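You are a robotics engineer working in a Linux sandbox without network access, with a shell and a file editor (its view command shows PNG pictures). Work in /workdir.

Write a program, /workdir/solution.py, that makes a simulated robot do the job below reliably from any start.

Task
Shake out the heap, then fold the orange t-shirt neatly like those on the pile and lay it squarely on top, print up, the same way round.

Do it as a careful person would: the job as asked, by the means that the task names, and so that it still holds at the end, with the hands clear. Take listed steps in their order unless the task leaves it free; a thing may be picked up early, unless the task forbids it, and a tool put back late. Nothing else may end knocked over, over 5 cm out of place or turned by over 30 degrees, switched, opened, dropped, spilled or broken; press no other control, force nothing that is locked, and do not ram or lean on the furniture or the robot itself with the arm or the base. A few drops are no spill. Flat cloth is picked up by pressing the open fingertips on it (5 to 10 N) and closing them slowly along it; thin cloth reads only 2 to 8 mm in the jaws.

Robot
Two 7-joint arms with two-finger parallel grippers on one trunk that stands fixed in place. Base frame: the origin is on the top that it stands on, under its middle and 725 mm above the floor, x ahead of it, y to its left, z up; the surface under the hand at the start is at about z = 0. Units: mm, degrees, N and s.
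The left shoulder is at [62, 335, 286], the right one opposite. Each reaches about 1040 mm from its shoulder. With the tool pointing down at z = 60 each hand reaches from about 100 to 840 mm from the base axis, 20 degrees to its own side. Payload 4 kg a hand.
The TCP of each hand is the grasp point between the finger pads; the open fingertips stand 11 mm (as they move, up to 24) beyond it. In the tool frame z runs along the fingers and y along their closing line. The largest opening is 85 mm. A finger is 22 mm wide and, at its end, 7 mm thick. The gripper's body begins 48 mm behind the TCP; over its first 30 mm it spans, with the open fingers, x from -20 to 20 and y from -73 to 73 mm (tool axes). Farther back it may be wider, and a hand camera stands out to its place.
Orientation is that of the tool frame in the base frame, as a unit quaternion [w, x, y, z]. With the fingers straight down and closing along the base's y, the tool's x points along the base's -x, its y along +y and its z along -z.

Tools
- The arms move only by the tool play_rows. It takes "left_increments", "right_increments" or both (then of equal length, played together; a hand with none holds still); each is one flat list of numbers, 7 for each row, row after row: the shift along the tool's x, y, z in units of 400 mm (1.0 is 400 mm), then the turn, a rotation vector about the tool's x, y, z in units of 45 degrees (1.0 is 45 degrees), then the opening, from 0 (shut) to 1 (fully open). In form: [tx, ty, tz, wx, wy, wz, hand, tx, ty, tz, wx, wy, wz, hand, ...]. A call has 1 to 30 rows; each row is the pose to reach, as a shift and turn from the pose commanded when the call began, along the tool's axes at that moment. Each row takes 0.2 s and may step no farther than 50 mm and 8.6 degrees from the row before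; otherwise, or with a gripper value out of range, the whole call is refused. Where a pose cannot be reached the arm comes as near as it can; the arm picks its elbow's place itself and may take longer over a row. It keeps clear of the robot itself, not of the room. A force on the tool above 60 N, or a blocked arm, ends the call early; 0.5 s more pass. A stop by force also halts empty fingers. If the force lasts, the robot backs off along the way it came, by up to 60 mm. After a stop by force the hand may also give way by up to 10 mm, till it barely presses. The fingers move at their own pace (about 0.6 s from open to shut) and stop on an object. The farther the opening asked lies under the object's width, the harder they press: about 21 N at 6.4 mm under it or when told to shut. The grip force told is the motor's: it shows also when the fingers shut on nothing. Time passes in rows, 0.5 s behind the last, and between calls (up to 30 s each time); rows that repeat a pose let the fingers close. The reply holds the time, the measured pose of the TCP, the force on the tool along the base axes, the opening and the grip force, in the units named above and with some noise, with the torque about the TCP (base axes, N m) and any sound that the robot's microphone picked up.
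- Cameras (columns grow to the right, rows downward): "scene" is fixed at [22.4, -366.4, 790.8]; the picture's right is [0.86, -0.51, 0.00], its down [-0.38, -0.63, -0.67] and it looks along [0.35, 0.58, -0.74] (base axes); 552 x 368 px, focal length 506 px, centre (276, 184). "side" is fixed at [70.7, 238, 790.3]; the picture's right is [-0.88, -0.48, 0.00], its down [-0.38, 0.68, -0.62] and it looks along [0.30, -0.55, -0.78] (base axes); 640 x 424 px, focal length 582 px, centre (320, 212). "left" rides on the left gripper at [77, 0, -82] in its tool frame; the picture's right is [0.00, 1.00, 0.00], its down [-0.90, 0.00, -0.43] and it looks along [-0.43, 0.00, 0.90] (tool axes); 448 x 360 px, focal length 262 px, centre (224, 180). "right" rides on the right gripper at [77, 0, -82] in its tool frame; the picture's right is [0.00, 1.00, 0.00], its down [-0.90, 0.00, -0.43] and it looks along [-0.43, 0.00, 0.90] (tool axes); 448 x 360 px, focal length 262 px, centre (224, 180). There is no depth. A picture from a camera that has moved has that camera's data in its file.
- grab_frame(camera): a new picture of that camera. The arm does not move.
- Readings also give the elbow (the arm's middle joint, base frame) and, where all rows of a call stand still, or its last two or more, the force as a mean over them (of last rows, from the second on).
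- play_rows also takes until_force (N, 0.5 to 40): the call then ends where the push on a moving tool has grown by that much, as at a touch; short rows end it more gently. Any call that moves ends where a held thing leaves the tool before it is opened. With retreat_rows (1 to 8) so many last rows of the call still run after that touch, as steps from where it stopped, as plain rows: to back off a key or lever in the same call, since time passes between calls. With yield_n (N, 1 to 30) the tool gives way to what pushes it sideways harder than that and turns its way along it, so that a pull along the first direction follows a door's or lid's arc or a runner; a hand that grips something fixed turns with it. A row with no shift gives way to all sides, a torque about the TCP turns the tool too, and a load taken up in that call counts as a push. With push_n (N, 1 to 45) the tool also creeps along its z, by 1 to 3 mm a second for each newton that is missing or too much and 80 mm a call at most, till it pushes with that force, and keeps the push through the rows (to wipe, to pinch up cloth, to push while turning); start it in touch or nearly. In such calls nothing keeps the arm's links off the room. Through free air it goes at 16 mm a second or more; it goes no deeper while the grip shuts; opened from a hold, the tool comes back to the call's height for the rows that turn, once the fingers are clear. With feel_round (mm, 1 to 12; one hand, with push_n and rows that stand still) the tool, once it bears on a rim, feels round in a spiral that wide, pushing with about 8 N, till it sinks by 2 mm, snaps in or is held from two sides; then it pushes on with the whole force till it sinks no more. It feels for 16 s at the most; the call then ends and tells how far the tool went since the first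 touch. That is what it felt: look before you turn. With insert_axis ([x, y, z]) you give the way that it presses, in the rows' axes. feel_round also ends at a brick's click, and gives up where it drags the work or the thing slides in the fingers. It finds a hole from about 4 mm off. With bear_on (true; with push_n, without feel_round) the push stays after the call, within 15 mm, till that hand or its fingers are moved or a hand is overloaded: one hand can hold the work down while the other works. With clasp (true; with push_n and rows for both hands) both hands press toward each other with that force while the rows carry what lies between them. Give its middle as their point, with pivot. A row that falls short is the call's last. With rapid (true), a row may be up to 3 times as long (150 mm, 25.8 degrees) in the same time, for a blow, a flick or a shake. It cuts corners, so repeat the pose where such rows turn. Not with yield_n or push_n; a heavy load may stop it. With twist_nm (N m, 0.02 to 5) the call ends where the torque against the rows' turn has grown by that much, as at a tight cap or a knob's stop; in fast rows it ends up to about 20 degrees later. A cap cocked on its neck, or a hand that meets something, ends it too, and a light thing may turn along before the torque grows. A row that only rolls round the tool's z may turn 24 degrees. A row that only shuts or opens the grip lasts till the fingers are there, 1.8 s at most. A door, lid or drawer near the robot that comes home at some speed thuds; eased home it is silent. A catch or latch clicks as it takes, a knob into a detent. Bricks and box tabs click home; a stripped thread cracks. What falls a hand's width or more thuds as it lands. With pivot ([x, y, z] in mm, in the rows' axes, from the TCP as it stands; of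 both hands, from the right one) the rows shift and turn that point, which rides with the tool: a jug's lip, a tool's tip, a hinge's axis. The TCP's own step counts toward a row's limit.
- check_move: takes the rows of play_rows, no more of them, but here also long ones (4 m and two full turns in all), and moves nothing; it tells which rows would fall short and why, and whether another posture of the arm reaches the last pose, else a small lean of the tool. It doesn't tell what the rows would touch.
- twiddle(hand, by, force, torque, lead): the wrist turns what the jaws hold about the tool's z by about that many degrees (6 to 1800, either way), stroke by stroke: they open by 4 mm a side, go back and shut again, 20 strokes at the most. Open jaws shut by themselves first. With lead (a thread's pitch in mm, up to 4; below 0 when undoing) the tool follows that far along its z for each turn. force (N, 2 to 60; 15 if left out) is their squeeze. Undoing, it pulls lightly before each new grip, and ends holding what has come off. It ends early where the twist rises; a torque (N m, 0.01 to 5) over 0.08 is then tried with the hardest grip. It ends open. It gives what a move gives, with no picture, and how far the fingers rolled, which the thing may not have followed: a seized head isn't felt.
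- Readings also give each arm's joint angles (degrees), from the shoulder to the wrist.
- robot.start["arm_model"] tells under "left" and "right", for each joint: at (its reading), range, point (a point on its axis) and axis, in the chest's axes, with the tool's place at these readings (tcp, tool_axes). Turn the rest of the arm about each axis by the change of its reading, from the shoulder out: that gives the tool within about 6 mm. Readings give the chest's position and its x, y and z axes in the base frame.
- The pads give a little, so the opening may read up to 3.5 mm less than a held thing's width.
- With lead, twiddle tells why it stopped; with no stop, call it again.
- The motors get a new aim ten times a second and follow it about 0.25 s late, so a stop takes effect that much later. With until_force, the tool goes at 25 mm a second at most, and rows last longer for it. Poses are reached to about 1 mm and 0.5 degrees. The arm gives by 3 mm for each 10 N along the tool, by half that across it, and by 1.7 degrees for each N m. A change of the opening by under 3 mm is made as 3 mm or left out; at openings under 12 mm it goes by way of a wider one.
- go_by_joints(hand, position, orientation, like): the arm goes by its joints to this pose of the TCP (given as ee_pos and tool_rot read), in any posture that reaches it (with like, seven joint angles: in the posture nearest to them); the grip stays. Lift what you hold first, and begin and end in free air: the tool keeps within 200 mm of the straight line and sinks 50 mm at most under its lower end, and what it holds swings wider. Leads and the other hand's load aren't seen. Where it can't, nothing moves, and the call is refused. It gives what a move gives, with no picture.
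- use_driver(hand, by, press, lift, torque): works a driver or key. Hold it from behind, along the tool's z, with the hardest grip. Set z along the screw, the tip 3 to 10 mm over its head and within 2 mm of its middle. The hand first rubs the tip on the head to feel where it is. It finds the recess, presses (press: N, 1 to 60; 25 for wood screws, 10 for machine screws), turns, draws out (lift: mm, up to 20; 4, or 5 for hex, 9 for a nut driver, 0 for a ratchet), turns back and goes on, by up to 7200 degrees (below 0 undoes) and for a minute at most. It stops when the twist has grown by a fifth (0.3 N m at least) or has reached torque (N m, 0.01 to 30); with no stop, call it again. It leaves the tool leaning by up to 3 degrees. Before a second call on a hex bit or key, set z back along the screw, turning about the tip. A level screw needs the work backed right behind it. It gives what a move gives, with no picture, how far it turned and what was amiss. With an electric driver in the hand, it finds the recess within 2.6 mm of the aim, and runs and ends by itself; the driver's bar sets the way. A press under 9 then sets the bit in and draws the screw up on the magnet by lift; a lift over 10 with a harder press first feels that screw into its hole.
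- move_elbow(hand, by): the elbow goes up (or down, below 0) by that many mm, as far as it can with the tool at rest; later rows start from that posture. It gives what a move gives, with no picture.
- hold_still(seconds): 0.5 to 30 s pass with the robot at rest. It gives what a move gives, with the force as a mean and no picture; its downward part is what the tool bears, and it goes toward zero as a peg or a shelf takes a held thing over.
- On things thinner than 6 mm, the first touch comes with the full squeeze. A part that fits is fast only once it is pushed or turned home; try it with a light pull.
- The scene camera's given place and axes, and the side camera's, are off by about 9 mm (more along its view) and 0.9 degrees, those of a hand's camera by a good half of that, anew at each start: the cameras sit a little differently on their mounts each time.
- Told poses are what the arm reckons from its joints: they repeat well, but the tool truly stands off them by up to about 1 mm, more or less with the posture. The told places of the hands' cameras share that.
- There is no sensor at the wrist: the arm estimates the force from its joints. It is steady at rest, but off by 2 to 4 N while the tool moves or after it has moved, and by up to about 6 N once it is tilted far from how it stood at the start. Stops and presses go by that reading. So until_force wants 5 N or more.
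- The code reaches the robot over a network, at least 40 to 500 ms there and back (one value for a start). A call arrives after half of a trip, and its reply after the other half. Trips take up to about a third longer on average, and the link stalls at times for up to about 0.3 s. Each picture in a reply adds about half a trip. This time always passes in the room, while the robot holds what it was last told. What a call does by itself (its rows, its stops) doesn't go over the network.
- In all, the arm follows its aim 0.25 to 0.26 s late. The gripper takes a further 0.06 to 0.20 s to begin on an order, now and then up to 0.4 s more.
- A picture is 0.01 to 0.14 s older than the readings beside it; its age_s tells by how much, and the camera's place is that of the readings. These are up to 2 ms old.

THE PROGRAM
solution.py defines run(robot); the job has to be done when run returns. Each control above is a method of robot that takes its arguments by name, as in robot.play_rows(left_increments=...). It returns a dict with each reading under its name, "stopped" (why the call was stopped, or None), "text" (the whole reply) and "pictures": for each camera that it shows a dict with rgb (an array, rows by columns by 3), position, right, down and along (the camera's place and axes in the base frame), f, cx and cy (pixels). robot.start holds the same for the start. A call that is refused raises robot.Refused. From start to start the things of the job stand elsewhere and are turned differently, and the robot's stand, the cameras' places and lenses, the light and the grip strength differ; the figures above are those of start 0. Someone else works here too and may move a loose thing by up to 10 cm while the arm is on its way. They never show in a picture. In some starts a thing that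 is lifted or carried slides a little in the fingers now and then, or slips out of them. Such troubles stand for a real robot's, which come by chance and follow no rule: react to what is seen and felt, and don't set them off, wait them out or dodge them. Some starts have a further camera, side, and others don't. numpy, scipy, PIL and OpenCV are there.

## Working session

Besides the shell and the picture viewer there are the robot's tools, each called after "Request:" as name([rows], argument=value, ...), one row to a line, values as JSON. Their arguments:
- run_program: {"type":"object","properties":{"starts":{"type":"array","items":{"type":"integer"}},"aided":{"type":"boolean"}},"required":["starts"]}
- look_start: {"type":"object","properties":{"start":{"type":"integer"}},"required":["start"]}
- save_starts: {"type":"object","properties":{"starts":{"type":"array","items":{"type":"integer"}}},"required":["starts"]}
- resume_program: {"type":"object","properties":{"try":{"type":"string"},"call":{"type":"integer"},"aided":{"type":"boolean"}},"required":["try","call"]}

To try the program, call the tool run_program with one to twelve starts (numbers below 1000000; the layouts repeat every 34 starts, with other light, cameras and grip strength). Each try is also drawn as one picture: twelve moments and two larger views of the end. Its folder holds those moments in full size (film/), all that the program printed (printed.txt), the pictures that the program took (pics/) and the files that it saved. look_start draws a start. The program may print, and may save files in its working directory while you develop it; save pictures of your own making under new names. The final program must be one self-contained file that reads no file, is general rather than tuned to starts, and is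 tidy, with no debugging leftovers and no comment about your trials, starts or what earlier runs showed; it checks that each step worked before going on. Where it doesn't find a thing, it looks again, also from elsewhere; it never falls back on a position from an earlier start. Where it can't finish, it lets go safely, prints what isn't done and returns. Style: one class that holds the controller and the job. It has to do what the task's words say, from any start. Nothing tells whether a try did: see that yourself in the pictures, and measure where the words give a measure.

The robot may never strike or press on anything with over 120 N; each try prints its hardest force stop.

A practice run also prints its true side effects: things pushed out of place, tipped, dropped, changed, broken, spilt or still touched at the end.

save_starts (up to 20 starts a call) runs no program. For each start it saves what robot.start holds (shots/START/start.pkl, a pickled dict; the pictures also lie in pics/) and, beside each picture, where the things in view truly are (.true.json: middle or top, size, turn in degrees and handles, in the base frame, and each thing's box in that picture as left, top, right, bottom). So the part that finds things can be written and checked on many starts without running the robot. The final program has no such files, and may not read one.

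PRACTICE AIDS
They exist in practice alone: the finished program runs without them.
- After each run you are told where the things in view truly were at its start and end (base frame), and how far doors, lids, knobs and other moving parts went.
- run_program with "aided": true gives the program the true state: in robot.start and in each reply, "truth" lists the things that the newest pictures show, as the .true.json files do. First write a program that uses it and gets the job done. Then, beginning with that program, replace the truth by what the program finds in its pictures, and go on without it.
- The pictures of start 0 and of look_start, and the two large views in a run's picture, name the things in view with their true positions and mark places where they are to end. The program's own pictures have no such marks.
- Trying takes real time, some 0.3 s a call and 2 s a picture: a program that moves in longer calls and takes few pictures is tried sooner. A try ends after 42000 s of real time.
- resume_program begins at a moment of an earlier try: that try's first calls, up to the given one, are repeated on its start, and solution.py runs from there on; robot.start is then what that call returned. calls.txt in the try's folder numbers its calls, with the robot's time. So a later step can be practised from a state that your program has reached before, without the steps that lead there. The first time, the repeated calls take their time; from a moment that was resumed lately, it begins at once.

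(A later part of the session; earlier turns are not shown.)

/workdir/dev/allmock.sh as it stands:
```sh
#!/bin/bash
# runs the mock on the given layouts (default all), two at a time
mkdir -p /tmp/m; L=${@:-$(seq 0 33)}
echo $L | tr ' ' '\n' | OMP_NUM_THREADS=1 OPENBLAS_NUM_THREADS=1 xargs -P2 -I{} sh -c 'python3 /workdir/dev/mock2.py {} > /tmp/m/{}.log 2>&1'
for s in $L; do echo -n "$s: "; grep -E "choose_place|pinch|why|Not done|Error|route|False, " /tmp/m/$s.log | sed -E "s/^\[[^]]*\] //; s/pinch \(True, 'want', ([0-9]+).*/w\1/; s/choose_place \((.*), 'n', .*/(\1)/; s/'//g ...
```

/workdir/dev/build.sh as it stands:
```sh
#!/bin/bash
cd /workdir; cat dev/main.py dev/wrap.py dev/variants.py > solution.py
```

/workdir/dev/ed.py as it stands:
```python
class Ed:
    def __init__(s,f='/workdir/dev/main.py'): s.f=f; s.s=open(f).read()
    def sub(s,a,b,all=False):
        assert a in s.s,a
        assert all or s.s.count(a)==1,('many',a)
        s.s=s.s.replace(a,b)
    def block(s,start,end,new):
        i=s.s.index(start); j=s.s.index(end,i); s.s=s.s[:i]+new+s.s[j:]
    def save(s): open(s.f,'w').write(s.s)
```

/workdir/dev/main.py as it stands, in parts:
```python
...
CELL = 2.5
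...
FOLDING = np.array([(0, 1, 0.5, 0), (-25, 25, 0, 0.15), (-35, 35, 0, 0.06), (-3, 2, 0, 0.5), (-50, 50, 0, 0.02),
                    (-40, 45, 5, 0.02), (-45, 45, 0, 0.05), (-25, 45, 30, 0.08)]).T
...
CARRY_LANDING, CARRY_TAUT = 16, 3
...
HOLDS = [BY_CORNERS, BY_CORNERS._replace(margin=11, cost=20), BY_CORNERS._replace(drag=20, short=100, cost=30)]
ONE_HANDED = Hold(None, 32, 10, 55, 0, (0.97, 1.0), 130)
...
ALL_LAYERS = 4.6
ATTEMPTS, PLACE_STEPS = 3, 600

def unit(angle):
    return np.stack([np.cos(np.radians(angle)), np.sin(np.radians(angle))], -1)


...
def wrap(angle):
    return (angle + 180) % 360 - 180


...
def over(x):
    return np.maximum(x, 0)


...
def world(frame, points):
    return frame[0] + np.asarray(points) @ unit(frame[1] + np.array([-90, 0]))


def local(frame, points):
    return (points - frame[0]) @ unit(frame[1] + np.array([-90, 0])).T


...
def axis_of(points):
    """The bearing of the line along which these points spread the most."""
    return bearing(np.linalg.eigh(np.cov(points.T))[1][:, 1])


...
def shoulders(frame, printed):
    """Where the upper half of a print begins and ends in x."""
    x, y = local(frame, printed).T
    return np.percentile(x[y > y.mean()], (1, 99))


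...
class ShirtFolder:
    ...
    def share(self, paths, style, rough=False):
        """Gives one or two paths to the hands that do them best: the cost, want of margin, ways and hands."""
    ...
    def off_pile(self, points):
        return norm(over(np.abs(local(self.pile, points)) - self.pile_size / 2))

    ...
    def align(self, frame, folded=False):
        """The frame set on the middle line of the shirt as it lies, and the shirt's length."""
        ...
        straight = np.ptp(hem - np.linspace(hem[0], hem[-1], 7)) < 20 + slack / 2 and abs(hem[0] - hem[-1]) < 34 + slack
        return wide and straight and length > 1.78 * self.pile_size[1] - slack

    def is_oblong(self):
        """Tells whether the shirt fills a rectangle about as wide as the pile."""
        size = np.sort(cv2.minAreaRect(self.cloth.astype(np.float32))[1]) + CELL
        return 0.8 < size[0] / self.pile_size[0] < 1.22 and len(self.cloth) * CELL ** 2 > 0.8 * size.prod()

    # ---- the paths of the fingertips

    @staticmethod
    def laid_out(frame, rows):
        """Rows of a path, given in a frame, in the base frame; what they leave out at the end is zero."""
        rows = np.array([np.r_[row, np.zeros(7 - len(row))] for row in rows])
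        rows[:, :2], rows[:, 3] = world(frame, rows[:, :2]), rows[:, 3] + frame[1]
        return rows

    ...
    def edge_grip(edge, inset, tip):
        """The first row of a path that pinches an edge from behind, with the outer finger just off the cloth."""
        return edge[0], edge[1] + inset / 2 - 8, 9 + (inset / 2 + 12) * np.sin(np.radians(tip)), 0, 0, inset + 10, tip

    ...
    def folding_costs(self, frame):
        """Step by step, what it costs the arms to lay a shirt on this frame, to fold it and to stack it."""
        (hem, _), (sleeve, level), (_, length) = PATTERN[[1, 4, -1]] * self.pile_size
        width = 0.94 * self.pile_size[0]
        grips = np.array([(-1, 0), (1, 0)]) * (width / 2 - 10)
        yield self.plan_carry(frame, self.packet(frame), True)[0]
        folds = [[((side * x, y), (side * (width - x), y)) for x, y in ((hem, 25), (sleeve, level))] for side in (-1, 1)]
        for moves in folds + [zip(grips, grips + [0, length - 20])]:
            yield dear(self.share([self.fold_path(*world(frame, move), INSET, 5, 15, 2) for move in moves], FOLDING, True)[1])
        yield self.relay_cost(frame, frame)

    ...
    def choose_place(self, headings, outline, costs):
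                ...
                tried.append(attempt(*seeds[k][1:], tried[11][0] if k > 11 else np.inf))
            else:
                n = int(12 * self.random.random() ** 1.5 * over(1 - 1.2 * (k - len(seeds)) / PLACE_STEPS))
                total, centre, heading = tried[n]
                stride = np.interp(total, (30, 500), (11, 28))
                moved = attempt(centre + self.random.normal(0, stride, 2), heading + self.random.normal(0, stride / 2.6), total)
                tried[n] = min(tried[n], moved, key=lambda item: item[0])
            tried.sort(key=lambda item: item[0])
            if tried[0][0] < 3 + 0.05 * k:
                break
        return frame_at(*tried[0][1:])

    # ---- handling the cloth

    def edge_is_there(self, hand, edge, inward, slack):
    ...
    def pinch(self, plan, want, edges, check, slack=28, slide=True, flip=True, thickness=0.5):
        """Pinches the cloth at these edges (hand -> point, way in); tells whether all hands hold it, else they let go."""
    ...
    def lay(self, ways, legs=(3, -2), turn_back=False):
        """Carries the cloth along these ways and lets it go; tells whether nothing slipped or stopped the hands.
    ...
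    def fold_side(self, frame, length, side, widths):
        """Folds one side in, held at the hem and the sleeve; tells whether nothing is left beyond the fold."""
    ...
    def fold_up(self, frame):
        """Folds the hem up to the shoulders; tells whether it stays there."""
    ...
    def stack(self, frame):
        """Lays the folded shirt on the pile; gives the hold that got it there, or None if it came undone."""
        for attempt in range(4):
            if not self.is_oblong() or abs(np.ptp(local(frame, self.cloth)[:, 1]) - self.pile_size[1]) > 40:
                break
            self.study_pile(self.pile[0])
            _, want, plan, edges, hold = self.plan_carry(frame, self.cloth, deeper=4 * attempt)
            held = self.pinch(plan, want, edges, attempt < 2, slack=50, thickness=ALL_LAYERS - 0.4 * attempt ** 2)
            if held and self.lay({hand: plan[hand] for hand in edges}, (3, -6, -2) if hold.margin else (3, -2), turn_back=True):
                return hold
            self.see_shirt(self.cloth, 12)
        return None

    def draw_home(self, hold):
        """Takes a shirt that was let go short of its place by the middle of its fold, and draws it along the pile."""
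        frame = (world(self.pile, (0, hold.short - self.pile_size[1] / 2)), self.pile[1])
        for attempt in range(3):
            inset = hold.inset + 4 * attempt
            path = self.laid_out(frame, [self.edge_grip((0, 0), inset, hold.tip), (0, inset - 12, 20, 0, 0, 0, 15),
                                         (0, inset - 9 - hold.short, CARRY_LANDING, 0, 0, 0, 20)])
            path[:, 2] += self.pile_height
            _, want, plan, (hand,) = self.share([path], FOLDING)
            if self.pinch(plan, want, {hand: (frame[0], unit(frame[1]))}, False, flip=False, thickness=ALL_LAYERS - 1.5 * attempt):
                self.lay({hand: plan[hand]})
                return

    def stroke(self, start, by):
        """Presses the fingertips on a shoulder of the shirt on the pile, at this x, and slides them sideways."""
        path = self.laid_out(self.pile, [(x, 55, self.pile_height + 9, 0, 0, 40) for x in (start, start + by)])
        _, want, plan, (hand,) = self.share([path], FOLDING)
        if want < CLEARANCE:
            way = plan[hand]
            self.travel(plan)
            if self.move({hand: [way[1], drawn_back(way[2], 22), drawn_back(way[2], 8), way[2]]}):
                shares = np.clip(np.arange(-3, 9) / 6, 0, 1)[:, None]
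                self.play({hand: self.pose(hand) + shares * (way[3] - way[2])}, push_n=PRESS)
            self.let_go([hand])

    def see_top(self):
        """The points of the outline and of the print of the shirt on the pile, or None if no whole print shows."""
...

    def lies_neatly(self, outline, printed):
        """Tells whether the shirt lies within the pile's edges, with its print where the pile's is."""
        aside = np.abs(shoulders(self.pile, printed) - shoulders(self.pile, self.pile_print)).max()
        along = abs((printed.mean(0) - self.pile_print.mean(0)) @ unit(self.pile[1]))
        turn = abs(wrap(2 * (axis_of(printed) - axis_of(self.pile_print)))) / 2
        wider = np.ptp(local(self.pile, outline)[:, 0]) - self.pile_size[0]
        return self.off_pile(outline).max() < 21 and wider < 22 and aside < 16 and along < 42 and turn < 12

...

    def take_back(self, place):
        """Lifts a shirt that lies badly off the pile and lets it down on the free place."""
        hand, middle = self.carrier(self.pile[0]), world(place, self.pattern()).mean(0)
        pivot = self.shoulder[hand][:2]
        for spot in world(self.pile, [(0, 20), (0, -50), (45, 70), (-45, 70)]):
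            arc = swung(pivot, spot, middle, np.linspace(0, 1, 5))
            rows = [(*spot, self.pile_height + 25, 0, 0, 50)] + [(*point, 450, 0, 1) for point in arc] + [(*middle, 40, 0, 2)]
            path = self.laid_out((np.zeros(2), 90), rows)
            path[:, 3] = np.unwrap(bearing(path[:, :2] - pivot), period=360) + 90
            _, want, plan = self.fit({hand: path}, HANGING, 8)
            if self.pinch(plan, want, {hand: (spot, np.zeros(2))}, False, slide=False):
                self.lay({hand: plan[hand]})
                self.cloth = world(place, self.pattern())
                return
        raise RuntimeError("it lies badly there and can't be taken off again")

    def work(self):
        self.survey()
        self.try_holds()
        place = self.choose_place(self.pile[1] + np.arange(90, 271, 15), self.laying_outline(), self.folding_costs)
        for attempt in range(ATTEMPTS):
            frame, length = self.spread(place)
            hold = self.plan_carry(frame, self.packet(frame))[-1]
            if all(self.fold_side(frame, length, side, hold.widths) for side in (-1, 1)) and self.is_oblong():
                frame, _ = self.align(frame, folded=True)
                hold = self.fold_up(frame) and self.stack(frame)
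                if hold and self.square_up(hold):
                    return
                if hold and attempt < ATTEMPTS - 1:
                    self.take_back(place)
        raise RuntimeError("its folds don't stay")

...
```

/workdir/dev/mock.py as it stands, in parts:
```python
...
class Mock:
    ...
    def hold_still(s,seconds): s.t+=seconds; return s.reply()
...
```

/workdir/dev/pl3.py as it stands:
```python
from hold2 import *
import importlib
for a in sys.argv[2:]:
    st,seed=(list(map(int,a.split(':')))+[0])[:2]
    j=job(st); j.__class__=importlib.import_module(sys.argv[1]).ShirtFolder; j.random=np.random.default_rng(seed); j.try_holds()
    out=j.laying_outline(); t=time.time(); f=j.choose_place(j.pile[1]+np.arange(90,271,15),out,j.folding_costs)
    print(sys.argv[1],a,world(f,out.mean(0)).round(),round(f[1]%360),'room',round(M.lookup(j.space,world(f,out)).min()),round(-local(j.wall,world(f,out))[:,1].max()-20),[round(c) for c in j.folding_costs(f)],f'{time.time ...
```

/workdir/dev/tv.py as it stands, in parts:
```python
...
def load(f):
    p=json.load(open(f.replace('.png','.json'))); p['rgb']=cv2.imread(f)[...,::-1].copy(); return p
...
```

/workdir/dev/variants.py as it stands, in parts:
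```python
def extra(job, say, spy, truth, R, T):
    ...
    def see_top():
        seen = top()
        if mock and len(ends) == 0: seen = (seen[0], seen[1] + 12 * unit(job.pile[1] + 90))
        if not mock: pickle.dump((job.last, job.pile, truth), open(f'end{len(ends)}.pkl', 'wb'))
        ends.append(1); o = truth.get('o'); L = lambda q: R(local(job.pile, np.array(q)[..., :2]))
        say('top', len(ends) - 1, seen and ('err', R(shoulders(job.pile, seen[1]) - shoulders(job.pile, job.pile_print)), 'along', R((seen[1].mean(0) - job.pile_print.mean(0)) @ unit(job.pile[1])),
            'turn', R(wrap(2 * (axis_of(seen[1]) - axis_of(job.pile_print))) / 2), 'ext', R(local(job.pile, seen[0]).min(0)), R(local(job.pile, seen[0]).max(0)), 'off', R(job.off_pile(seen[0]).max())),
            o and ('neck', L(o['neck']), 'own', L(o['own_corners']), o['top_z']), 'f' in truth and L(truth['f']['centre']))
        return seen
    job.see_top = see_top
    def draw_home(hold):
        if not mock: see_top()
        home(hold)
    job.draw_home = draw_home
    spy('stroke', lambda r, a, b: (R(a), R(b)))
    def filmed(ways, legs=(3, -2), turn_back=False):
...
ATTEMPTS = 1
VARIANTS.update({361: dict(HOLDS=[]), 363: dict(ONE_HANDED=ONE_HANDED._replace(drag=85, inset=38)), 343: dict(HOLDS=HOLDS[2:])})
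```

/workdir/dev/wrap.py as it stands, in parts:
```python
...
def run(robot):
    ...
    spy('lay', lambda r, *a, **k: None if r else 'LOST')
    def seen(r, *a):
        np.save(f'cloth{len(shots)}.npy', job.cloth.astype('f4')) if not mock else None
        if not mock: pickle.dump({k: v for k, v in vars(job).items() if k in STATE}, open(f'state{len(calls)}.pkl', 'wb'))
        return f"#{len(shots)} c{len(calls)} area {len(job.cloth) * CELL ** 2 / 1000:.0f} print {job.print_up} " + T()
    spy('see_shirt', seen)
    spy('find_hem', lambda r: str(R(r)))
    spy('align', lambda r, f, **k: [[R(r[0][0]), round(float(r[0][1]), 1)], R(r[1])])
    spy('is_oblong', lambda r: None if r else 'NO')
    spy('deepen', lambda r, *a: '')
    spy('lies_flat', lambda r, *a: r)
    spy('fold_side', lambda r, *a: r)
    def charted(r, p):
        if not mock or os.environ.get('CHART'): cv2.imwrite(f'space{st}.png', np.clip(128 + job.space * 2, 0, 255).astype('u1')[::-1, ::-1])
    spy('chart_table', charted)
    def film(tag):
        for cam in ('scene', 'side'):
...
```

```bash
cd /workdir/dev; python - <<'EOF'
from ed import Ed
e=Ed()
e.sub("ATTEMPTS, PLACE_STEPS = 3, 600","ATTEMPTS, PLACE_STEPS = 3, 480")
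e.sub("""            if tried[0][0] < 3 + 0.05 * k:
                break
""","""            if tried[0][0] < 3 + 0.05 * k:
                break
            if k % 40 == 39:
                # The link to the robot is kept awake during a long search.
                self.now = self.robot.hold_still(seconds=0.5)
""")
e.block("    def is_oblong(self):","    # ---- the paths of the fingertips",'''    def is_oblong(self, frame):
        """Tells whether the shirt fills a rectangle about as wide as the pile."""
        size = np.ptp(local(frame, self.cloth), axis=0) + CELL
        return 0.8 < size[0] / self.pile_size[0] < 1.2 and len(self.cloth) * CELL ** 2 > 0.78 * size.prod()

''')
e.sub("if not self.is_oblong() or abs(","if not self.is_oblong(frame) or abs(")
e.sub("""            if all(self.fold_side(frame, length, side, hold.widths) for side in (-1, 1)) and self.is_oblong():
                frame, _ = self.align(frame, folded=True)
                hold = self.fold_up(frame) and self.stack(frame)
""","""            if all(self.fold_side(frame, length, side, hold.widths) for side in (-1, 1)):
                frame, _ = self.align(frame, folded=True)
                hold = self.is_oblong(frame) and self.fold_up(frame) and self.stack(frame)
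""")
e.block("    def draw_home(self, hold):","    def stroke(self",'''    def draw_home(self, hold):
        """Takes a shirt that was let go short of its place by the middle of its fold, and draws it along the pile."""
        short = hold.short + 10
        for attempt in range(3):
            seen = self.see_top()
            short = short if seen is None else self.misfit(seen[1])[1]
            if short < 24:
                return
            frame, inset = (world(self.pile, (0, short - self.pile_size[1] / 2)), self.pile[1]), hold.inset + 4 * attempt
            path = self.laid_out(frame, [self.edge_grip((0, 0), inset, hold.tip), (0, inset - 12, 20, 0, 0, 0, 15),
                                         (0, inset / 2 - short, CARRY_LANDING, 0, 0, 0, 20)])
            path[:, 2] += self.pile_height
            _, want, plan, (hand,) = self.share([path], FOLDING)
            if self.pinch(plan, want, {hand: (frame[0], unit(frame[1]))}, False, flip=False, thickness=ALL_LAYERS - 1.5 * (attempt + 1)):
                short *= not self.lay({hand: plan[hand]})

''')
e.block("    def lies_neatly(self","    def take_back(self",'''    def misfit(self, printed):
        """How far a print's two sides are to the right of those of the pile's, how far it is ahead and how far turned."""
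        return (shoulders(self.pile, printed) - shoulders(self.pile, self.pile_print),
                (printed.mean(0) - self.pile_print.mean(0)) @ unit(self.pile[1]),
                wrap(2 * (axis_of(printed) - axis_of(self.pile_print))) / 2)

    def lies_neatly(self, outline, printed):
        """Tells whether the shirt lies within the pile's edges, with its print where the pile's is."""
        aside, ahead, turn = self.misfit(printed)
        wider = np.ptp(local(self.pile, outline)[:, 0]) - self.pile_size[0]
        return self.off_pile(outline).max() < 21 and wider < 22 and np.abs(aside).max() < 17 and abs(ahead) < 42 and abs(turn) < 12

    def square_up(self, hold):
        """Strokes the shirt's shoulders outward till its print lies over the pile's; tells whether it then lies neatly."""
        if hold.short:
            self.draw_home(hold)
        # Carried by one hand, the shirt comes down with a ridge at the collar.
        ridge = np.full(2, 0.0 if hold.margin else 16.0)
        for strokes in range(5):
            seen = self.see_top()
            if seen is None:
                return False
            aside, _, turn = self.misfit(seen[1])
            lag = (aside.mean() - 0.7 * turn) * np.array([1, -1]) + over((aside[0] - aside[1]) / 2 - 3) + ridge
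            k = lag.argmax()
            if not 7.5 < lag[k] < 55 or strokes == 4:
                return self.lies_neatly(*seen)
            self.stroke(shoulders(self.pile, seen[1])[k], (-1, 1)[k] * min(1.15 * lag[k] + 2, 35))
            ridge[k] = 0

''')
e.sub("""        width = 0.94 * self.pile_size[0]
        grips = np.array([(-1, 0), (1, 0)]) * (width / 2 - 10)
""","""        width = 0.92 * self.pile_size[0]
        grips = np.array([(-1, 0), (1, 0)]) * (width / 2 - 16)
""")
e.save()
EOF
grep -n "hold_still" mock2.py mock.py | head; sed -n 1,200p mock2.py
```

```text
mock.py:40:    def hold_still(s,seconds): s.t+=seconds; return s.reply()
# kinematic mock with drawn pictures and a toy shirt
import sys,os,pickle,json,glob,importlib.util; sys.path.insert(0,'/workdir/dev')
from mock import *
from main import GRID,CELL,world,local,PATTERN,unit as U,bearing,norm
def load(path):
    sp=importlib.util.spec_from_file_location('sol',path); m=importlib.util.module_from_spec(sp); sp.loader.exec_module(m); return m
PILES={21:((-20,-600),0),23:((-60,-500),0)}
if os.path.exists('/workdir/dev/piles.json'): PILES.update({int(k):v for k,v in json.load(open('/workdir/dev/piles.json')).items()})
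def DUSTER(s):
    d=[x for x in s.start['truth'] if 'duster' in x['name']]
    if not d: return None
    c=np.array(d[0]['corners'])[:,:2]; r=np.array([[542.6,-365.8],[619.2,-267.1],[512.1,-119.],[449.1,-143.2]])
    F=lambda q:(q.mean(0),bearing(np.linalg.svd(q-q.mean(0))[2][0]*np.sign(np.linalg.svd(q-q.mean(0))[2][0][1])))
    return world(F(c),local(F(r),np.array([(560,-340),(622,-290),(627,-252),(572,-175),(517,-135),(485,-137),(487,-260),(537,-340)],float)))
class Mock2(Mock):
    mock=0
    def __init__(s,st):
        super().__init__(st); s.a,s.n,s.tt,s.wd,s.re=table(st); T=s.start['truth']
        p=[x for x in T if x['name'].startswith('folded') and x['centre'][2]>28]
        s.pile=(np.array(p[0]['centre'][:2]),p[0]['yaw']+90) if p else (np.array(PILES[st%34][0],float),PILES[st%34][1])
        h=[x for x in T if x['name'].startswith('orange')][0]; c=np.array(h['centre'][:2]); ax=bearing(np.array(h['own_corners'][2][:2])-c)
        s.shirt=[world((c,ax),[(0,132),(30,110),(85,30),(80,-50),(25,-95),(5,-120),(-20,-90),(-85,-40),(-80,40),(-25,105)])]; s.duster=DUSTER(s); s.book=None; s.stage=0; s.held={}; s.z=8
    def tips(s): 
        out={}
        for h in HANDS: p,R,_,_=s.arm[h].fk(s.q[h]); out[h]=p+24*R[:,2]
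        return out
    def play_rows(s,**k):
        if k.get('until_force')==6:
            n=[a for a in k if "increments" in a][0]; k[n]=k[n][:7*18]; r=super().play_rows(**k); r['stopped']='touch'; return r
        before=s.tips(); w0=dict(s.w); r=super().play_rows(**k); now=s.tips()
        if len(s.held)==2 and now['left'][2]>300: s.high=(now['left']+now['right'])[:2]/2
        for h in HANDS:
            if w0[h]>1 and s.w[h]<1: s.held[h]=now[h][:2]
        if s.held and all(s.w[h]>1 for h in s.held):
            rel={h:before[h][:2] for h in s.held}; s.stage+=1; box=lambda x0,x1,y0,y1:[(x0,y0),(x1,y0),(x1,y1),(x0,y1)]
            if s.stage<=2:
                hd=bearing(rel['left']-rel['right'])+90; mid=(rel['left']+rel['right'])/2
                if (U(hd)@(s.high-mid)>0)!=(s.stage==2): hd+=180
                if s.stage==1: s.f=(mid-U(hd)*345,hd); s.shirt=[world(s.f,box(-160,160,80,350)),world(s.f,[(-230,345),(230,345),(160,290),(-160,290)])]; s.book=world(s.f,box(-55,55,300,345))
                else: s.f=(mid-U(hd)*26,hd); H=np.r_[PATTERN[:-1]*[189,229],[(30,420),(0,418)]]; s.shirt=[world(s.f,np.r_[H,H[::-1]*[-1,1]])]; s.book=None
            elif s.stage<=4:
                P=local(s.f,s.shirt[0]); side=np.sign(local(s.f,next(iter(s.held.values())))[0]); P[:,0]=side*np.minimum(side*P[:,0],95); s.shirt=[world(s.f,P)]
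            elif s.stage==5: P=local(s.f,s.shirt[0]); P[:,1]=np.maximum(P[:,1],200) if local(s.f,next(iter(s.held.values())))[1]<200 else np.minimum(P[:,1],200); s.shirt=[world(s.f,P)]; s.z=18
            else: s.shirt=[]
            s.held={}
        return r
    def grab_frame(s,camera):
        p,R,_,_=s.arm[camera].fk(s.q[camera]); pic=dict(position=p+R@[77,0,-82],right=R@[0,1,0],down=R@[-.903,0,-.43],along=R@[-.43,0,.903],f=262,cx=224,cy=180)
        im=np.full((360,448,3),(215,212,210),np.uint8)
        u,v=np.meshgrid((np.arange(448)-223.5)/262,(np.arange(360)-179.5)/262); ray=pic['along']+u[...,None]*pic['right']+v[...,None]*pic['down']; ok=ray[...,2]<-.02; ray=ray[...,:2]/np.minimum(ray[...,2:],-.02); XY={}
        def poly(P,z,col):
            if z not in XY: XY[z]=(pic['position'][:2]+ray*(z-pic['position'][2])).astype('f4')
            o=P.min(0)-4; m=np.zeros(((P.max(0)-o+4)/2).astype(int)[::-1],'u1'); cv2.fillPoly(m,[np.round((P-o)*4).astype(np.int32)],1,shift=3)
            im[(cv2.remap(m,((XY[z]-o)/2).astype('f4'),None,cv2.INTER_NEAREST)>0)&ok]=col
        TB=lambda d0,d1,v0,v1:np.array([s.n*(s.wd-d)+s.tt*(s.re+v) for d,v in ((d0,v0),(d0,v1),(d1,v1),(d1,v0))]); box=lambda x0,x1,y0,y1:[(x0,y0),(x1,y0),(x1,y1),(x0,y1)]
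        poly(TB(0,800,0,1600),0,(190,155,105)); poly(TB(200,790,10,1590),0,(95,125,100)); s.duster is None or poly(s.duster,10,(190,190,200))
        for c,r in (((60,330),55),((60,-330),55),((-15,0),60)): poly(np.array(c)+r*U(np.arange(0,360,30)),0,(220,220,220))
        poly(world(s.pile,box(-110,110,-130,140)),6,(190,155,105))
        for P in s.shirt: poly(P,s.z,(215,120,55))
        if s.book is not None: poly(s.book,s.z,(240,240,240))
        poly(world(s.pile,box(-89,89,-108,108)),48,(215,120,55)); poly(world(s.pile,box(-55,55,-58,8)),48,(240,240,240))
        F=np.array([(0,300),(85,240),(105,215),(135,215),(135,270),(90,330),(90,360),(0,360)]); cv2.fillPoly(im,[F],(50,50,50)); cv2.fillPoly(im,[F*[-1,1]+[448,0]],(50,50,50))
        pic['rgb']=im; pic['cx']+=(4 if camera=='left' else -2); pic['cy']+=(-3 if camera=='left' else 5); r=s.reply(); r['pictures']={camera:pic}; return r
if __name__=='__main__':
    os.makedirs('/tmp/m',exist_ok=True); os.chdir('/tmp/m')
    for st in map(int,sys.argv[1:]): load('/workdir/solution.py').run(Mock2(st))
```

```bash
cd /workdir/dev; cat > ob.py <<'EOF'
import re,glob,sys,os
from main import *
for d in sorted(glob.glob('/workdir/runs/02[0-5]_*')):
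    if not os.path.exists(d+'/log.txt'): continue
    n=None; fr=None; sides=0; out=[]
    for l in open(d+'/log.txt'):
        m=re.search(r'see_shirt #(\d+)',l)
        if m:
            n=m.group(1)
            if fr is None: continue
        if 'fold_side True' in l: sides+=1
        if 'lies_flat' in l or 'find_hem' in l: sides=0; fr=None
        a=re.search(r'align \[\[\[(-?\d+), (-?\d+)\], (-?[\d.]+)',l)
        if a and sides==2: fr=(np.array([float(a.group(1)),float(a.group(2))]),float(a.group(3)))
        elif not m: continue
        if fr is None: continue
        c=np.load(f'{d}/cloth{n}.npy'); s=np.ptp(local(fr,c),axis=0)+CELL; r=np.sort(cv2.minAreaRect(c)[1])+CELL
        out.append(f'{s[0]:.0f}x{s[1]:.0f} {len(c)*CELL**2/s.prod():.2f}({r[0]:.0f} {len(c)*CELL**2/r.prod():.2f})')
    print(d[-12:],' | '.join(out[:4]))
EOF
python ob.py
export OMP_NUM_THREADS=1; (python pl3.py main 21 > /tmp/a.txt &  python pl3.py main 23 3 > /tmp/b.txt; wait); cat /tmp/a.txt /tmp/b.txt
```

```text
020_start207 180x450 0.90(180 0.91) | 183x234 0.88(184 0.88)
020_start208 190x446 0.92(190 0.92) | 196x231 0.89(196 0.89)
020_start213 187x440 0.92(185 0.93) | 190x233 0.89(187 0.91) | 164x168 0.71(155 0.76) | 349x486 0.66(355 0.67)
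020_start214 199x450 0.88(197 0.89) | 204x238 0.86(199 0.89)
020_start215 194x441 0.90(193 0.91) | 194x228 0.90(191 0.91)
020_start218 204x453 0.87(203 0.88) | 203x239 0.88(201 0.89) | 215x187 0.70(179 0.80) | 383x367 0.60(312 0.75)
020_start221 
020_start223 194x453 0.91(193 0.91) | 196x235 0.88(193 0.90)
020_start226 193x454 0.89(191 0.90) | 189x451 0.90(185 0.91) | 199x235 0.87(195 0.88)
020_start231 
020_start234 213x447 0.90(213 0.91) | 215x231 0.88(214 0.88) | 185x218 0.67(189 0.71) | 252x442 0.64(256 0.64)
020_start235 186x445 0.91(186 0.91) | 189x229 0.89(189 0.89)
021_start239 182x448 0.87(176 0.91)
021_start249 177x452 0.89(176 0.90) | 181x232 0.87(181 0.88)
021_start250 172x442 0.92(171 0.93) | 172x230 0.90(173 0.90)
021_start254 165x450 0.87(164 0.88) | 175x226 0.84(167 0.88)
021_start256 174x444 0.91(172 0.92) | 174x226 0.89(172 0.91)
021_start258 167x448 0.91(166 0.91) | 175x233 0.89(174 0.91) | 215x242 0.59(179 0.74)
021_start260 181x450 0.88(180 0.89) | 185x233 0.89(185 0.90)
021_start262 171x445 0.90(169 0.91) | 174x225 0.89(173 0.90)
021_start266 181x443 0.89(179 0.90) | 181x222 0.86(178 0.87)
021_start267 173x445 0.88(171 0.89) | 174x230 0.87(175 0.87)
021_start268 185x441 0.86(181 0.88) | 188x221 0.85(185 0.87)
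021_start271 175x446 0.92(175 0.92) | 178x224 0.91(177 0.92)
022_start273 188x452 0.92(188 0.92) | 192x231 0.88(190 0.89)
022_start284 182x446 0.91(182 0.91) | 191x227 0.87(189 0.88)
022_start285 178x444 0.91(178 0.91) | 184x221 0.89(181 0.91)
022_start288 177x437 0.92(177 0.92) | 179x436 0.91(178 0.91) | 181x220 0.91(180 0.92)
022_start290 187x453 0.89(186 0.90) | 190x234 0.86(188 0.88)
022_start292 189x455 0.91(189 0.91) | 192x226 0.91(190 0.92)
022_start296 186x452 0.90(184 0.91) | 188x230 0.89(189 0.89)
022_start298 190x461 0.91(189 0.91) | 192x225 0.91(192 0.91)
022_start300 185x452 0.92(185 0.92) | 190x232 0.89(189 0.90)
022_start302 195x452 0.92(195 0.92) | 198x228 0.90(196 0.91)
022_start303 182x452 0.88(181 0.89) | 184x230 0.89(184 0.90)
022_start305 185x449 0.92(184 0.92) | 189x228 0.88(189 0.88)
025_start327 
025_start329 
025_start330 201x449 0.86(199 0.88) | 197x232 0.90(197 0.90)
025_start341 190x449 0.92(190 0.92) | 190x447 0.91(188 0.92) | 201x222 0.88(195 0.90)
025_start343 193x453 0.90(194 0.91) | 192x224 0.92(192 0.93)
025_start345 186x449 0.91(185 0.91) | 186x230 0.90(186 0.90)
025_start348 193x451 0.89(192 0.89) | 202x246 0.80(196 0.86)
025_start349 184x445 0.91(183 0.91) | 187x224 0.91(185 0.92)
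025_start351 200x452 0.88(199 0.88) | 200x225 0.90(201 0.91)
025_start361 232x454 0.79(231 0.81) | 243x228 0.83(227 0.83)
025_start363 
025_start377 197x441 0.87(197 0.87) | 194x439 0.87(194 0.87) | 195x437 0.87(195 0.87) | 195x438 0.86(195 0.86)
Still running in the background as job /tmp/bash_jobs.1000/1c6ee1b606ce (pid 6331).
```

```bash
cat /tmp/a.txt /tmp/b.txt
```

```text
main 21 [ 159. -128.] 251 room -16 65 [87, 7, 0, 12, 16] 770s
main 23 [  90. -108.] 245 room -22 61 [1, 1, 8, 8, 76] 541s
main 3 [325. -45.] 238 room 56 53 [0, 2, 0, 1, 0] 24s
```

```bash
cd /workdir/dev; python - <<'EOF'
s=open('variants.py').read()
i=s.index("VARIANTS.update(")
s=s[:i]+"VARIANTS.update({465: dict(ONE_HANDED=ONE_HANDED._replace(drag=85, inset=38)), 412: dict(HOLDS=[]), 414: dict(HOLDS=[], ONE_HANDED=ONE_HANDED._replace(drag=85, inset=38))})\n"
s=s.replace("""    def draw_home(hold):
        if not mock: see_top()
        home(hold)
    job.draw_home = draw_home
""","")
s=s.replace("seen[1] + 12 * unit(job.pile[1] + 90))","seen[1] + 12 * unit(job.pile[1] + 90) + 90 * job.usable_holds[0].short / 100 * unit(job.pile[1]))")
open('variants.py','w').write(s)
EOF
./build.sh; cp main.py main_026.py; timeout 560 ./allmock.sh 3 5; tail -12 /tmp/m/3.log | cut -c1-200;  tail -6 /tmp/m/5.log | cut -c1-200
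```

```text
3: ([320,-56],595,room,55,[0,1,0,2,0]) ([400,-45],150,room,70,[0,0]) w0 w0 w0 w0 TypeError: run.<locals>.<lambda>() takes 1 positional argument but 2 were given [  74 208.2]
5: ([373,280],464,room,12,[0,2,0,0,12]) ([430,150],150,room,45,[0,0]) w0 w0 w0 w0 TypeError: run.<locals>.<lambda>() takes 1 positional argument but 2 were given [ 100 216.6]
    self.work()
    ~~~~~~~~~^^
  File "/workdir/solution.py", line 1378, in work
    hold = self.is_oblong(frame) and self.fold_up(frame) and self.stack(frame)
           ~~~~~~~~~~~~~~^^^^^^^
  File "/workdir/solution.py", line 1428, in g
    r = f(*a, **k); s = show(r, *a, **k)
                        ~~~~^^^^^^^^^^^^
TypeError: run.<locals>.<lambda>() takes 1 positional argument but 2 were given

crash
[  74 208.2] end  None
    r = f(*a, **k); s = show(r, *a, **k)
                        ~~~~^^^^^^^^^^^^
TypeError: run.<locals>.<lambda>() takes 1 positional argument but 2 were given

crash
[ 100 216.6] end  None
```

```bash
cd /workdir/dev; sed -i "s/spy('is_oblong', lambda r: None/spy('is_oblong', lambda r, f: None/" wrap.py; ./build.sh; timeout 570 ./allmock.sh 3 4; tail -14 /tmp/m/3.log | cut -c1-200;  tail -6 /tmp/m/4.log | cut -c1-200
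```

```text
3: ([320,-56],595,room,55,[0,1,0,2,0]) ([400,-45],150,room,70,[0,0]) w0 w0 w0 w0 R[l,r,l],23 w1 w0 w0 [  88 312.4]
4: ([340,-105],210,room,74,[1,0,2,0,0]) ([400,-45],150,room,95,[0,0]) w0 R[r,l,r,l],24 w0 w0 w0 w0 w0 [  45 300.0]
[  87 264.4] swing ('right', True, 0)
[  87 269.7] pinch (True, 'want', 0, None, {'r': ([423, -38], 'l-8p14', 20), 'l': ([300, 43], 'l-8p4', 48)}, 0)
[  87 269.7] tilts -7 {'r': (10, -2), 'l': (13, -26)}
[  87 269.7] tilts -3 {'r': (20, 2), 'l': (-42, -23)}
[  87 290.0] swing ('left', True, 0)
[  87 293.0] swing ('right', True, 0)
[  87 293.0] top 0 ('err', [-9, -14], 'along', 91, 'turn', 1, 'ext', [-88, -106], [88, 107], 'off', 0) None False
[  88 297.9] swing ('right', True, 0)
[  88 303.2] pinch (True, 'want', 0, None, {'r': ([82, -511], 'l-8p16', 25)}, 0)
[  88 311.5] swing ('right', True, 0)
[  88 311.5] top 1 ('err', [3, -2], 'along', 1, 'turn', 1, 'ext', [-88, -106], [88, 107], 'off', 0) None False
[  88 312.4] top 2 ('err', [3, -2], 'along', 1, 'turn', 1, 'ext', [-88, -106], [88, 107], 'off', 0) None False
[  88 312.4] lies_neatly True
[  88 312.4] end  None
[  45 288.4] swing ('right', True, 0)
[  45 294.7] stroke (39, 16)
[  45 300.0] swing ('right', True, 0)
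[  45 300.0] top 1 ('err', [2, -3], 'along', 1, 'turn', 0, 'ext', [-88, -105], [87, 105], 'off', 0) None False
[  45 300.0] lies_neatly True
[  45 300.0] end  None
```

Request:
run_program(starts=[429,463,431,465,411,445,412,414,408,410,440,433], aided=true)

```text
start 429: the program ran to its end; ended at 1009 s after 180 calls; force stops 0; side effects: none; picture: runs/026_start429/film.png
truly, at the start (base frame, mm): orange t-shirt middle [281.0, -370.0, 32.0], its own corners (two of the hem, then the upper outer ends) [[205.0, -392.0, 1.0], [274.0, -368.0, 1.0], [351.0, -456.0, 1.0], [211.0, -307.0, 1.0]], the middle of its top edge [368.0, -374.0, 5.0], 21% lying open; checked duster middle [215.0, -627.0, 21.0], its own corners [[192.0, -643.0, 1.0], [242.0, -540.0, 1.0], [242.0, -586.0, 44.0], [130.0, -737.0, 1.0]], 21% lying open
truly, at the end (base frame, mm): orange t-shirt middle [-84.0, -644.0, 66.0], its own corners (two of the hem, then the upper outer ends) [[-14.0, -597.0, 57.0], [20.0, -675.0, 58.0], [-62.0, -600.0, 78.0], [-77.0, -630.0, 54.0]], the middle of its top edge [3.0, -607.0, 61.0], 24% lying open; folded orange t-shirt middle [-87.0, -649.0, 37.0], turned -74.0 degrees; shirt board middle [-84.0, -643.0, 3.0], turned -75.0 degrees
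Not done: the shirt isn't neatly on the pile, because its folds don't stay

start 463: the program ran to its end; ended at 1105 s after 172 calls; force stops 0; side effects: none; picture: runs/026_start463/film.png
truly, at the start (base frame, mm): orange t-shirt middle [281.0, -370.0, 32.0], its own corners (two of the hem, then the upper outer ends) [[205.0, -392.0, 1.0], [274.0, -368.0, 1.0], [351.0, -456.0, 1.0], [211.0, -307.0, 1.0]], the middle of its top edge [368.0, -374.0, 5.0], 21% lying open; checked duster middle [215.0, -627.0, 21.0], its own corners [[192.0, -643.0, 1.0], [242.0, -540.0, 1.0], [242.0, -586.0, 44.0], [130.0, -737.0, 1.0]], 21% lying open
truly, at the end (base frame, mm): orange t-shirt middle [-87.0, -653.0, 69.0], its own corners (two of the hem, then the upper outer ends) [[-18.0, -600.0, 56.0], [-7.0, -645.0, 53.0], [-49.0, -604.0, 82.0], [-83.0, -607.0, 70.0]], the middle of its top edge [-4.0, -618.0, 51.0], 21% lying open; folded orange t-shirt middle [-87.0, -649.0, 37.0], turned -74.0 degrees; folded orange t-shirt middle [-84.0, -642.0, 16.0], turned -77.0 degrees; shirt board middle [-84.0, -643.0, 3.0], turned -75.0 degrees
Not done: the shirt isn't neatly on the pile, because its folds don't stay

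start 431: the program ran to its end; ended at 3861 s after 297 calls; force stops 0; side effects: club tee is still touched; picture: runs/026_start431/film.png
truly, at the start (base frame, mm): orange t-shirt middle [182.0, -216.0, 32.0], its own corners (two of the hem, then the upper outer ends) [[106.0, -241.0, 1.0], [174.0, -214.0, 1.0], [255.0, -299.0, 1.0], [109.0, -156.0, 1.0]], the middle of its top edge [268.0, -217.0, 5.0], 20% lying open; checked duster middle [165.0, -527.0, 21.0], its own corners [[141.0, -543.0, 1.0], [192.0, -440.0, 1.0], [191.0, -486.0, 44.0], [79.0, -637.0, 1.0]], 21% lying open
truly, at the end (base frame, mm): orange t-shirt middle [120.0, -40.0, 24.0], its own corners (two of the hem, then the upper outer ends) [[-50.0, -32.0, 53.0], [46.0, -54.0, 18.0], [324.0, -154.0, 9.0], [61.0, 86.0, 11.0]], the middle of its top edge [175.0, 20.0, 2.0], 36% lying open
Not done: the shirt isn't neatly on the pile, because the shirt doesn't come to lie flat

start 465: the program ran to its end; ended at 4259 s after 299 calls; force stops 0; side effects: club tee is still touched; picture: runs/026_start465/film.png
truly, at the start (base frame, mm): orange t-shirt middle [182.0, -216.0, 32.0], its own corners (two of the hem, then the upper outer ends) [[106.0, -241.0, 1.0], [174.0, -214.0, 1.0], [255.0, -299.0, 1.0], [109.0, -156.0, 1.0]], the middle of its top edge [268.0, -217.0, 5.0], 20% lying open; checked duster middle [165.0, -527.0, 21.0], its own corners [[142.0, -543.0, 1.0], [192.0, -440.0, 1.0], [191.0, -486.0, 44.0], [80.0, -637.0, 1.0]], 21% lying open
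truly, at the end (base frame, mm): orange t-shirt middle [191.0, 1.0, 7.0], its own corners (two of the hem, then the upper outer ends) [[383.0, -171.0, 12.0], [118.0, -208.0, 2.0], [66.0, -23.0, 22.0], [365.0, 164.0, 8.0]], the middle of its top edge [117.0, 141.0, 2.0], 77% lying open
Not done: the shirt isn't neatly on the pile, because the shirt doesn't come to lie flat

start 411: the program ran to its end; ended at 404 s after 168 calls; force stops 0; side effects: none; picture: runs/026_start411/film.png
truly, at the start (base frame, mm): orange t-shirt middle [412.0, -300.0, 32.0], its own corners (two of the hem, then the upper outer ends) [[333.0, -293.0, 1.0], [406.0, -295.0, 1.0], [447.0, -405.0, 1.0], [369.0, -216.0, 1.0]], the middle of its top edge [492.0, -335.0, 5.0], 20% lying open; checked duster middle [415.0, -577.0, 21.0], its own corners [[392.0, -593.0, 1.0], [442.0, -490.0, 1.0], [441.0, -536.0, 44.0], [330.0, -687.0, 1.0]], 21% lying open; folded orange t-shirt middle [109.0, -512.0, 37.0], turned -92.0 degrees; folded orange t-shirt middle [115.0, -506.0, 16.0], turned -95.0 degrees; shirt board middle [115.0, -508.0, 3.0], turned -94.0 degrees
truly, at the end (base frame, mm): orange t-shirt middle [94.0, -512.0, 60.0], its own corners (two of the hem, then the upper outer ends) [[199.0, -471.0, 54.0], [179.0, -558.0, 57.0], [161.0, -482.0, 60.0], [108.0, -556.0, 63.0]], the middle of its top edge [202.0, -519.0, 49.0], 27% lying open; folded orange t-shirt middle [109.0, -511.0, 37.0], turned -92.0 degrees; folded orange t-shirt middle [115.0, -505.0, 16.0], turned -95.0 degrees; shirt board middle [115.0, -508.0, 3.0], turned -94.0 degrees

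start 445: the program ran to its end; ended at 464 s after 180 calls; force stops 0; side effects: none; picture: runs/026_start445/film.png
truly, at the start (base frame, mm): orange t-shirt middle [412.0, -300.0, 32.0], its own corners (two of the hem, then the upper outer ends) [[333.0, -293.0, 1.0], [406.0, -296.0, 1.0], [447.0, -405.0, 1.0], [369.0, -216.0, 1.0]], the middle of its top edge [492.0, -335.0, 5.0], 20% lying open; checked duster middle [415.0, -577.0, 21.0], its own corners [[391.0, -593.0, 1.0], [442.0, -490.0, 1.0], [441.0, -536.0, 44.0], [329.0, -687.0, 1.0]], 21% lying open; folded orange t-shirt middle [109.0, -512.0, 37.0], turned -92.0 degrees
truly, at the end (base frame, mm): orange t-shirt middle [308.0, 77.0, 13.0], its own corners (two of the hem, then the upper outer ends) [[275.0, 162.0, 4.0], [229.0, 125.0, 9.0], [322.0, 130.0, 8.0], [333.0, 140.0, 7.0]], the middle of its top edge [256.0, 172.0, 2.0], 26% lying open; folded orange t-shirt middle [109.0, -513.0, 37.0], turned -92.0 degrees; folded orange t-shirt middle [115.0, -506.0, 16.0], turned -95.0 degrees; shirt board middle [115.0, -508.0, 3.0], turned -94.0 degrees
Not done: the shirt isn't neatly on the pile, because the pile can't be made out

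start 412: the program ran to its end; ended at 406 s after 165 calls; force stops 0; side effects: none; picture: runs/026_start412/film.png
truly, at the start (base frame, mm): orange t-shirt middle [469.0, -149.0, 32.0], its own corners (two of the hem, then the upper outer ends) [[414.0, -206.0, 1.0], [461.0, -151.0, 1.0], [572.0, -188.0, 1.0], [376.0, -130.0, 1.0]], the middle of its top edge [546.0, -108.0, 5.0], 20% lying open; folded orange t-shirt middle [458.0, -536.0, 37.0], turned -75.0 degrees; folded orange t-shirt middle [462.0, -528.0, 16.0], turned -78.0 degrees; shirt board middle [462.0, -530.0, 3.0], turned -76.0 degrees; checked duster middle [701.0, -327.0, 21.0], its own corners [[696.0, -355.0, 1.0], [659.0, -246.0, 1.0], [691.0, -279.0, 44.0], [718.0, -465.0, 1.0]], 21% lying open
truly, at the end (base frame, mm): orange t-shirt middle [477.0, -523.0, 64.0], its own corners (two of the hem, then the upper outer ends) [[524.0, -414.0, 39.0], [574.0, -560.0, 53.0], [493.0, -514.0, 67.0], [521.0, -534.0, 63.0]], the middle of its top edge [577.0, -533.0, 50.0], 28% lying open; folded orange t-shirt middle [458.0, -536.0, 37.0], turned -75.0 degrees; folded orange t-shirt middle [462.0, -529.0, 16.0], turned -78.0 degrees; shirt board middle [462.0, -530.0, 3.0], turned -76.0 degrees
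Not done: the shirt isn't neatly on the pile, because its folds don't stay

start 414: the program ran to its end; ended at 350 s after 177 calls; force stops 0; side effects: none; picture: runs/026_start414/film.png
truly, at the start (base frame, mm): orange t-shirt middle [468.0, -173.0, 32.0], its own corners (two of the hem, then the upper outer ends) [[396.0, -207.0, 1.0], [461.0, -172.0, 1.0], [550.0, -247.0, 1.0], [389.0, -122.0, 1.0]], the middle of its top edge [554.0, -164.0, 5.0], 21% lying open
truly, at the end (base frame, mm): orange t-shirt middle [554.0, -540.0, 60.0], its own corners (two of the hem, then the upper outer ends) [[566.0, -438.0, 52.0], [690.0, -555.0, 21.0], [559.0, -463.0, 59.0], [584.0, -557.0, 59.0]], the middle of its top edge [628.0, -449.0, 46.0], 31% lying open; folded orange t-shirt middle [551.0, -541.0, 37.0], turned -46.0 degrees; folded orange t-shirt middle [551.0, -533.0, 16.0], turned -49.0 degrees; shirt board middle [551.0, -534.0, 3.0], turned -47.0 degrees; checked duster middle [701.0, -333.0, 19.0], its own corners [[696.0, -355.0, 1.0], [659.0, -246.0, 1.0], [689.0, -326.0, 50.0], [719.0, -466.0, 1.0]], 22% lying open
Not done: the shirt isn't neatly on the pile, because its folds don't stay

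start 408: the program ran to its end; ended at 703 s after 212 calls; force stops 0; side effects: none; picture: runs/026_start408/film.png
truly, at the start (base frame, mm): orange t-shirt middle [312.0, 15.0, 32.0], its own corners (two of the hem, then the upper outer ends) [[269.0, -52.0, 1.0], [306.0, 12.0, 1.0], [421.0, -4.0, 1.0], [218.0, 16.0, 1.0]], the middle of its top edge [380.0, 69.0, 5.0], 21% lying open; checked duster middle [525.0, -221.0, 21.0], its own corners [[520.0, -249.0, 1.0], [482.0, -140.0, 1.0], [514.0, -173.0, 44.0], [542.0, -359.0, 1.0]], 21% lying open; folded orange t-shirt middle [345.0, -415.0, 37.0], turned -29.0 degrees; folded orange t-shirt middle [342.0, -407.0, 16.0], turned -31.0 degrees; shirt board middle [344.0, -408.0, 3.0], turned -30.0 degrees
truly, at the end (base frame, mm): orange t-shirt middle [342.0, -428.0, 60.0], its own corners (two of the hem, then the upper outer ends) [[324.0, -303.0, 57.0], [423.0, -366.0, 55.0], [370.0, -420.0, 73.0], [394.0, -411.0, 57.0]], the middle of its top edge [392.0, -325.0, 49.0], 28% lying open; folded orange t-shirt middle [347.0, -416.0, 37.0], turned -29.0 degrees; folded orange t-shirt middle [344.0, -408.0, 16.0], turned -32.0 degrees; shirt board middle [344.0, -408.0, 3.0], turned -30.0 degrees; checked duster middle [524.0, -221.0, 21.0], its own corners [[520.0, -249.0, 1.0], [482.0, -141.0, 1.0], [513.0, -174.0, 43.0], [542.0, -359.0, 1.0]], 21% lying open

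start 410: the program ran to its end; ended at 476 s after 162 calls; force stops 0; side effects: none; picture: runs/026_start410/film.png
truly, at the start (base frame, mm): orange t-shirt middle [347.0, 11.0, 32.0], its own corners (two of the hem, then the upper outer ends) [[301.0, -54.0, 1.0], [340.0, 8.0, 1.0], [455.0, -11.0, 1.0], [252.0, 15.0, 1.0]], the middle of its top edge [416.0, 63.0, 5.0], 21% lying open; checked duster middle [525.0, -221.0, 21.0], its own corners [[520.0, -249.0, 1.0], [482.0, -140.0, 1.0], [514.0, -173.0, 44.0], [542.0, -359.0, 1.0]], 21% lying open; folded orange t-shirt middle [342.0, -412.0, 37.0], turned -42.0 degrees; folded orange t-shirt middle [341.0, -403.0, 16.0], turned -45.0 degrees; shirt board middle [342.0, -405.0, 3.0], turned -43.0 degrees
truly, at the end (base frame, mm): orange t-shirt middle [334.0, -415.0, 59.0], its own corners (two of the hem, then the upper outer ends) [[335.0, -315.0, 52.0], [430.0, -376.0, 55.0], [331.0, -347.0, 65.0], [387.0, -423.0, 58.0]], the middle of its top edge [413.0, -330.0, 49.0], 29% lying open; folded orange t-shirt middle [343.0, -413.0, 37.0], turned -42.0 degrees; folded orange t-shirt middle [342.0, -404.0, 16.0], turned -45.0 degrees; shirt board middle [342.0, -405.0, 3.0], turned -43.0 degrees; checked duster middle [524.0, -222.0, 21.0], its own corners [[520.0, -249.0, 1.0], [482.0, -140.0, 1.0], [519.0, -183.0, 43.0], [542.0, -359.0, 1.0]], 22% lying open

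start 440: the program ran to its end; ended at 558 s after 132 calls; force stops 0; side effects: none; picture: runs/026_start440/film.png
truly, at the start (base frame, mm): orange t-shirt middle [263.0, 31.0, 32.0], its own corners (two of the hem, then the upper outer ends) [[229.0, -40.0, 1.0], [257.0, 27.0, 1.0], [374.0, 27.0, 1.0], [170.0, 20.0, 1.0]], the middle of its top edge [324.0, 94.0, 5.0], 21% lying open; checked duster middle [489.0, -186.0, 21.0], its own corners [[484.0, -213.0, 1.0], [447.0, -105.0, 1.0], [479.0, -138.0, 44.0], [506.0, -323.0, 1.0]], 21% lying open; folded orange t-shirt middle [349.0, -381.0, 37.0], turned -41.0 degrees; folded orange t-shirt middle [348.0, -373.0, 16.0], turned -43.0 degrees; shirt board middle [349.0, -374.0, 3.0], turned -42.0 degrees
truly, at the end (base frame, mm): orange t-shirt middle [259.0, -76.0, 13.0], its own corners (two of the hem, then the upper outer ends) [[272.0, -168.0, 5.0], [323.0, -140.0, 8.0], [224.0, -124.0, 15.0], [315.0, -104.0, 14.0]], the middle of its top edge [306.0, -174.0, 2.0], 26% lying open; checked duster middle [488.0, -185.0, 20.0], its own corners [[484.0, -213.0, 1.0], [447.0, -105.0, 1.0], [465.0, -136.0, 41.0], [506.0, -323.0, 1.0]], 22% lying open; folded orange t-shirt middle [349.0, -381.0, 37.0], turned -41.0 degrees; folded orange t-shirt middle [348.0, -373.0, 16.0], turned -43.0 degrees; shirt board middle [349.0, -374.0, 3.0], turned -42.0 degrees
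Not done: the shirt isn't neatly on the pile, because the arms find no clear way

start 433: the program ran to its end; ended at 350 s after 147 calls; force stops 0; side effects: none; picture: runs/026_start433/film.png
truly, at the start (base frame, mm): orange t-shirt middle [415.0, -12.0, 32.0], its own corners (two of the hem, then the upper outer ends) [[383.0, -85.0, 1.0], [409.0, -17.0, 1.0], [526.0, -13.0, 1.0], [322.0, -26.0, 1.0]], the middle of its top edge [474.0, 52.0, 5.0], 20% lying open; checked duster middle [560.0, -256.0, 21.0], its own corners [[555.0, -284.0, 1.0], [518.0, -175.0, 1.0], [550.0, -208.0, 44.0], [577.0, -394.0, 1.0]], 21% lying open; folded orange t-shirt middle [316.0, -458.0, 37.0], turned -23.0 degrees; folded orange t-shirt middle [313.0, -450.0, 16.0], turned -25.0 degrees; shirt board middle [314.0, -451.0, 3.0], turned -24.0 degrees
truly, at the end (base frame, mm): orange t-shirt middle [313.0, -464.0, 59.0], its own corners (two of the hem, then the upper outer ends) [[307.0, -370.0, 53.0], [403.0, -406.0, 52.0], [313.0, -418.0, 68.0], [336.0, -457.0, 59.0]], the middle of its top edge [358.0, -354.0, 49.0], 30% lying open; folded orange t-shirt middle [317.0, -459.0, 37.0], turned -23.0 degrees; shirt board middle [314.0, -452.0, 3.0], turned -24.0 degrees; checked duster middle [560.0, -256.0, 21.0], its own corners [[555.0, -284.0, 1.0], [517.0, -179.0, 1.0], [550.0, -208.0, 44.0], [577.0, -394.0, 1.0]], 21% lying open
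```

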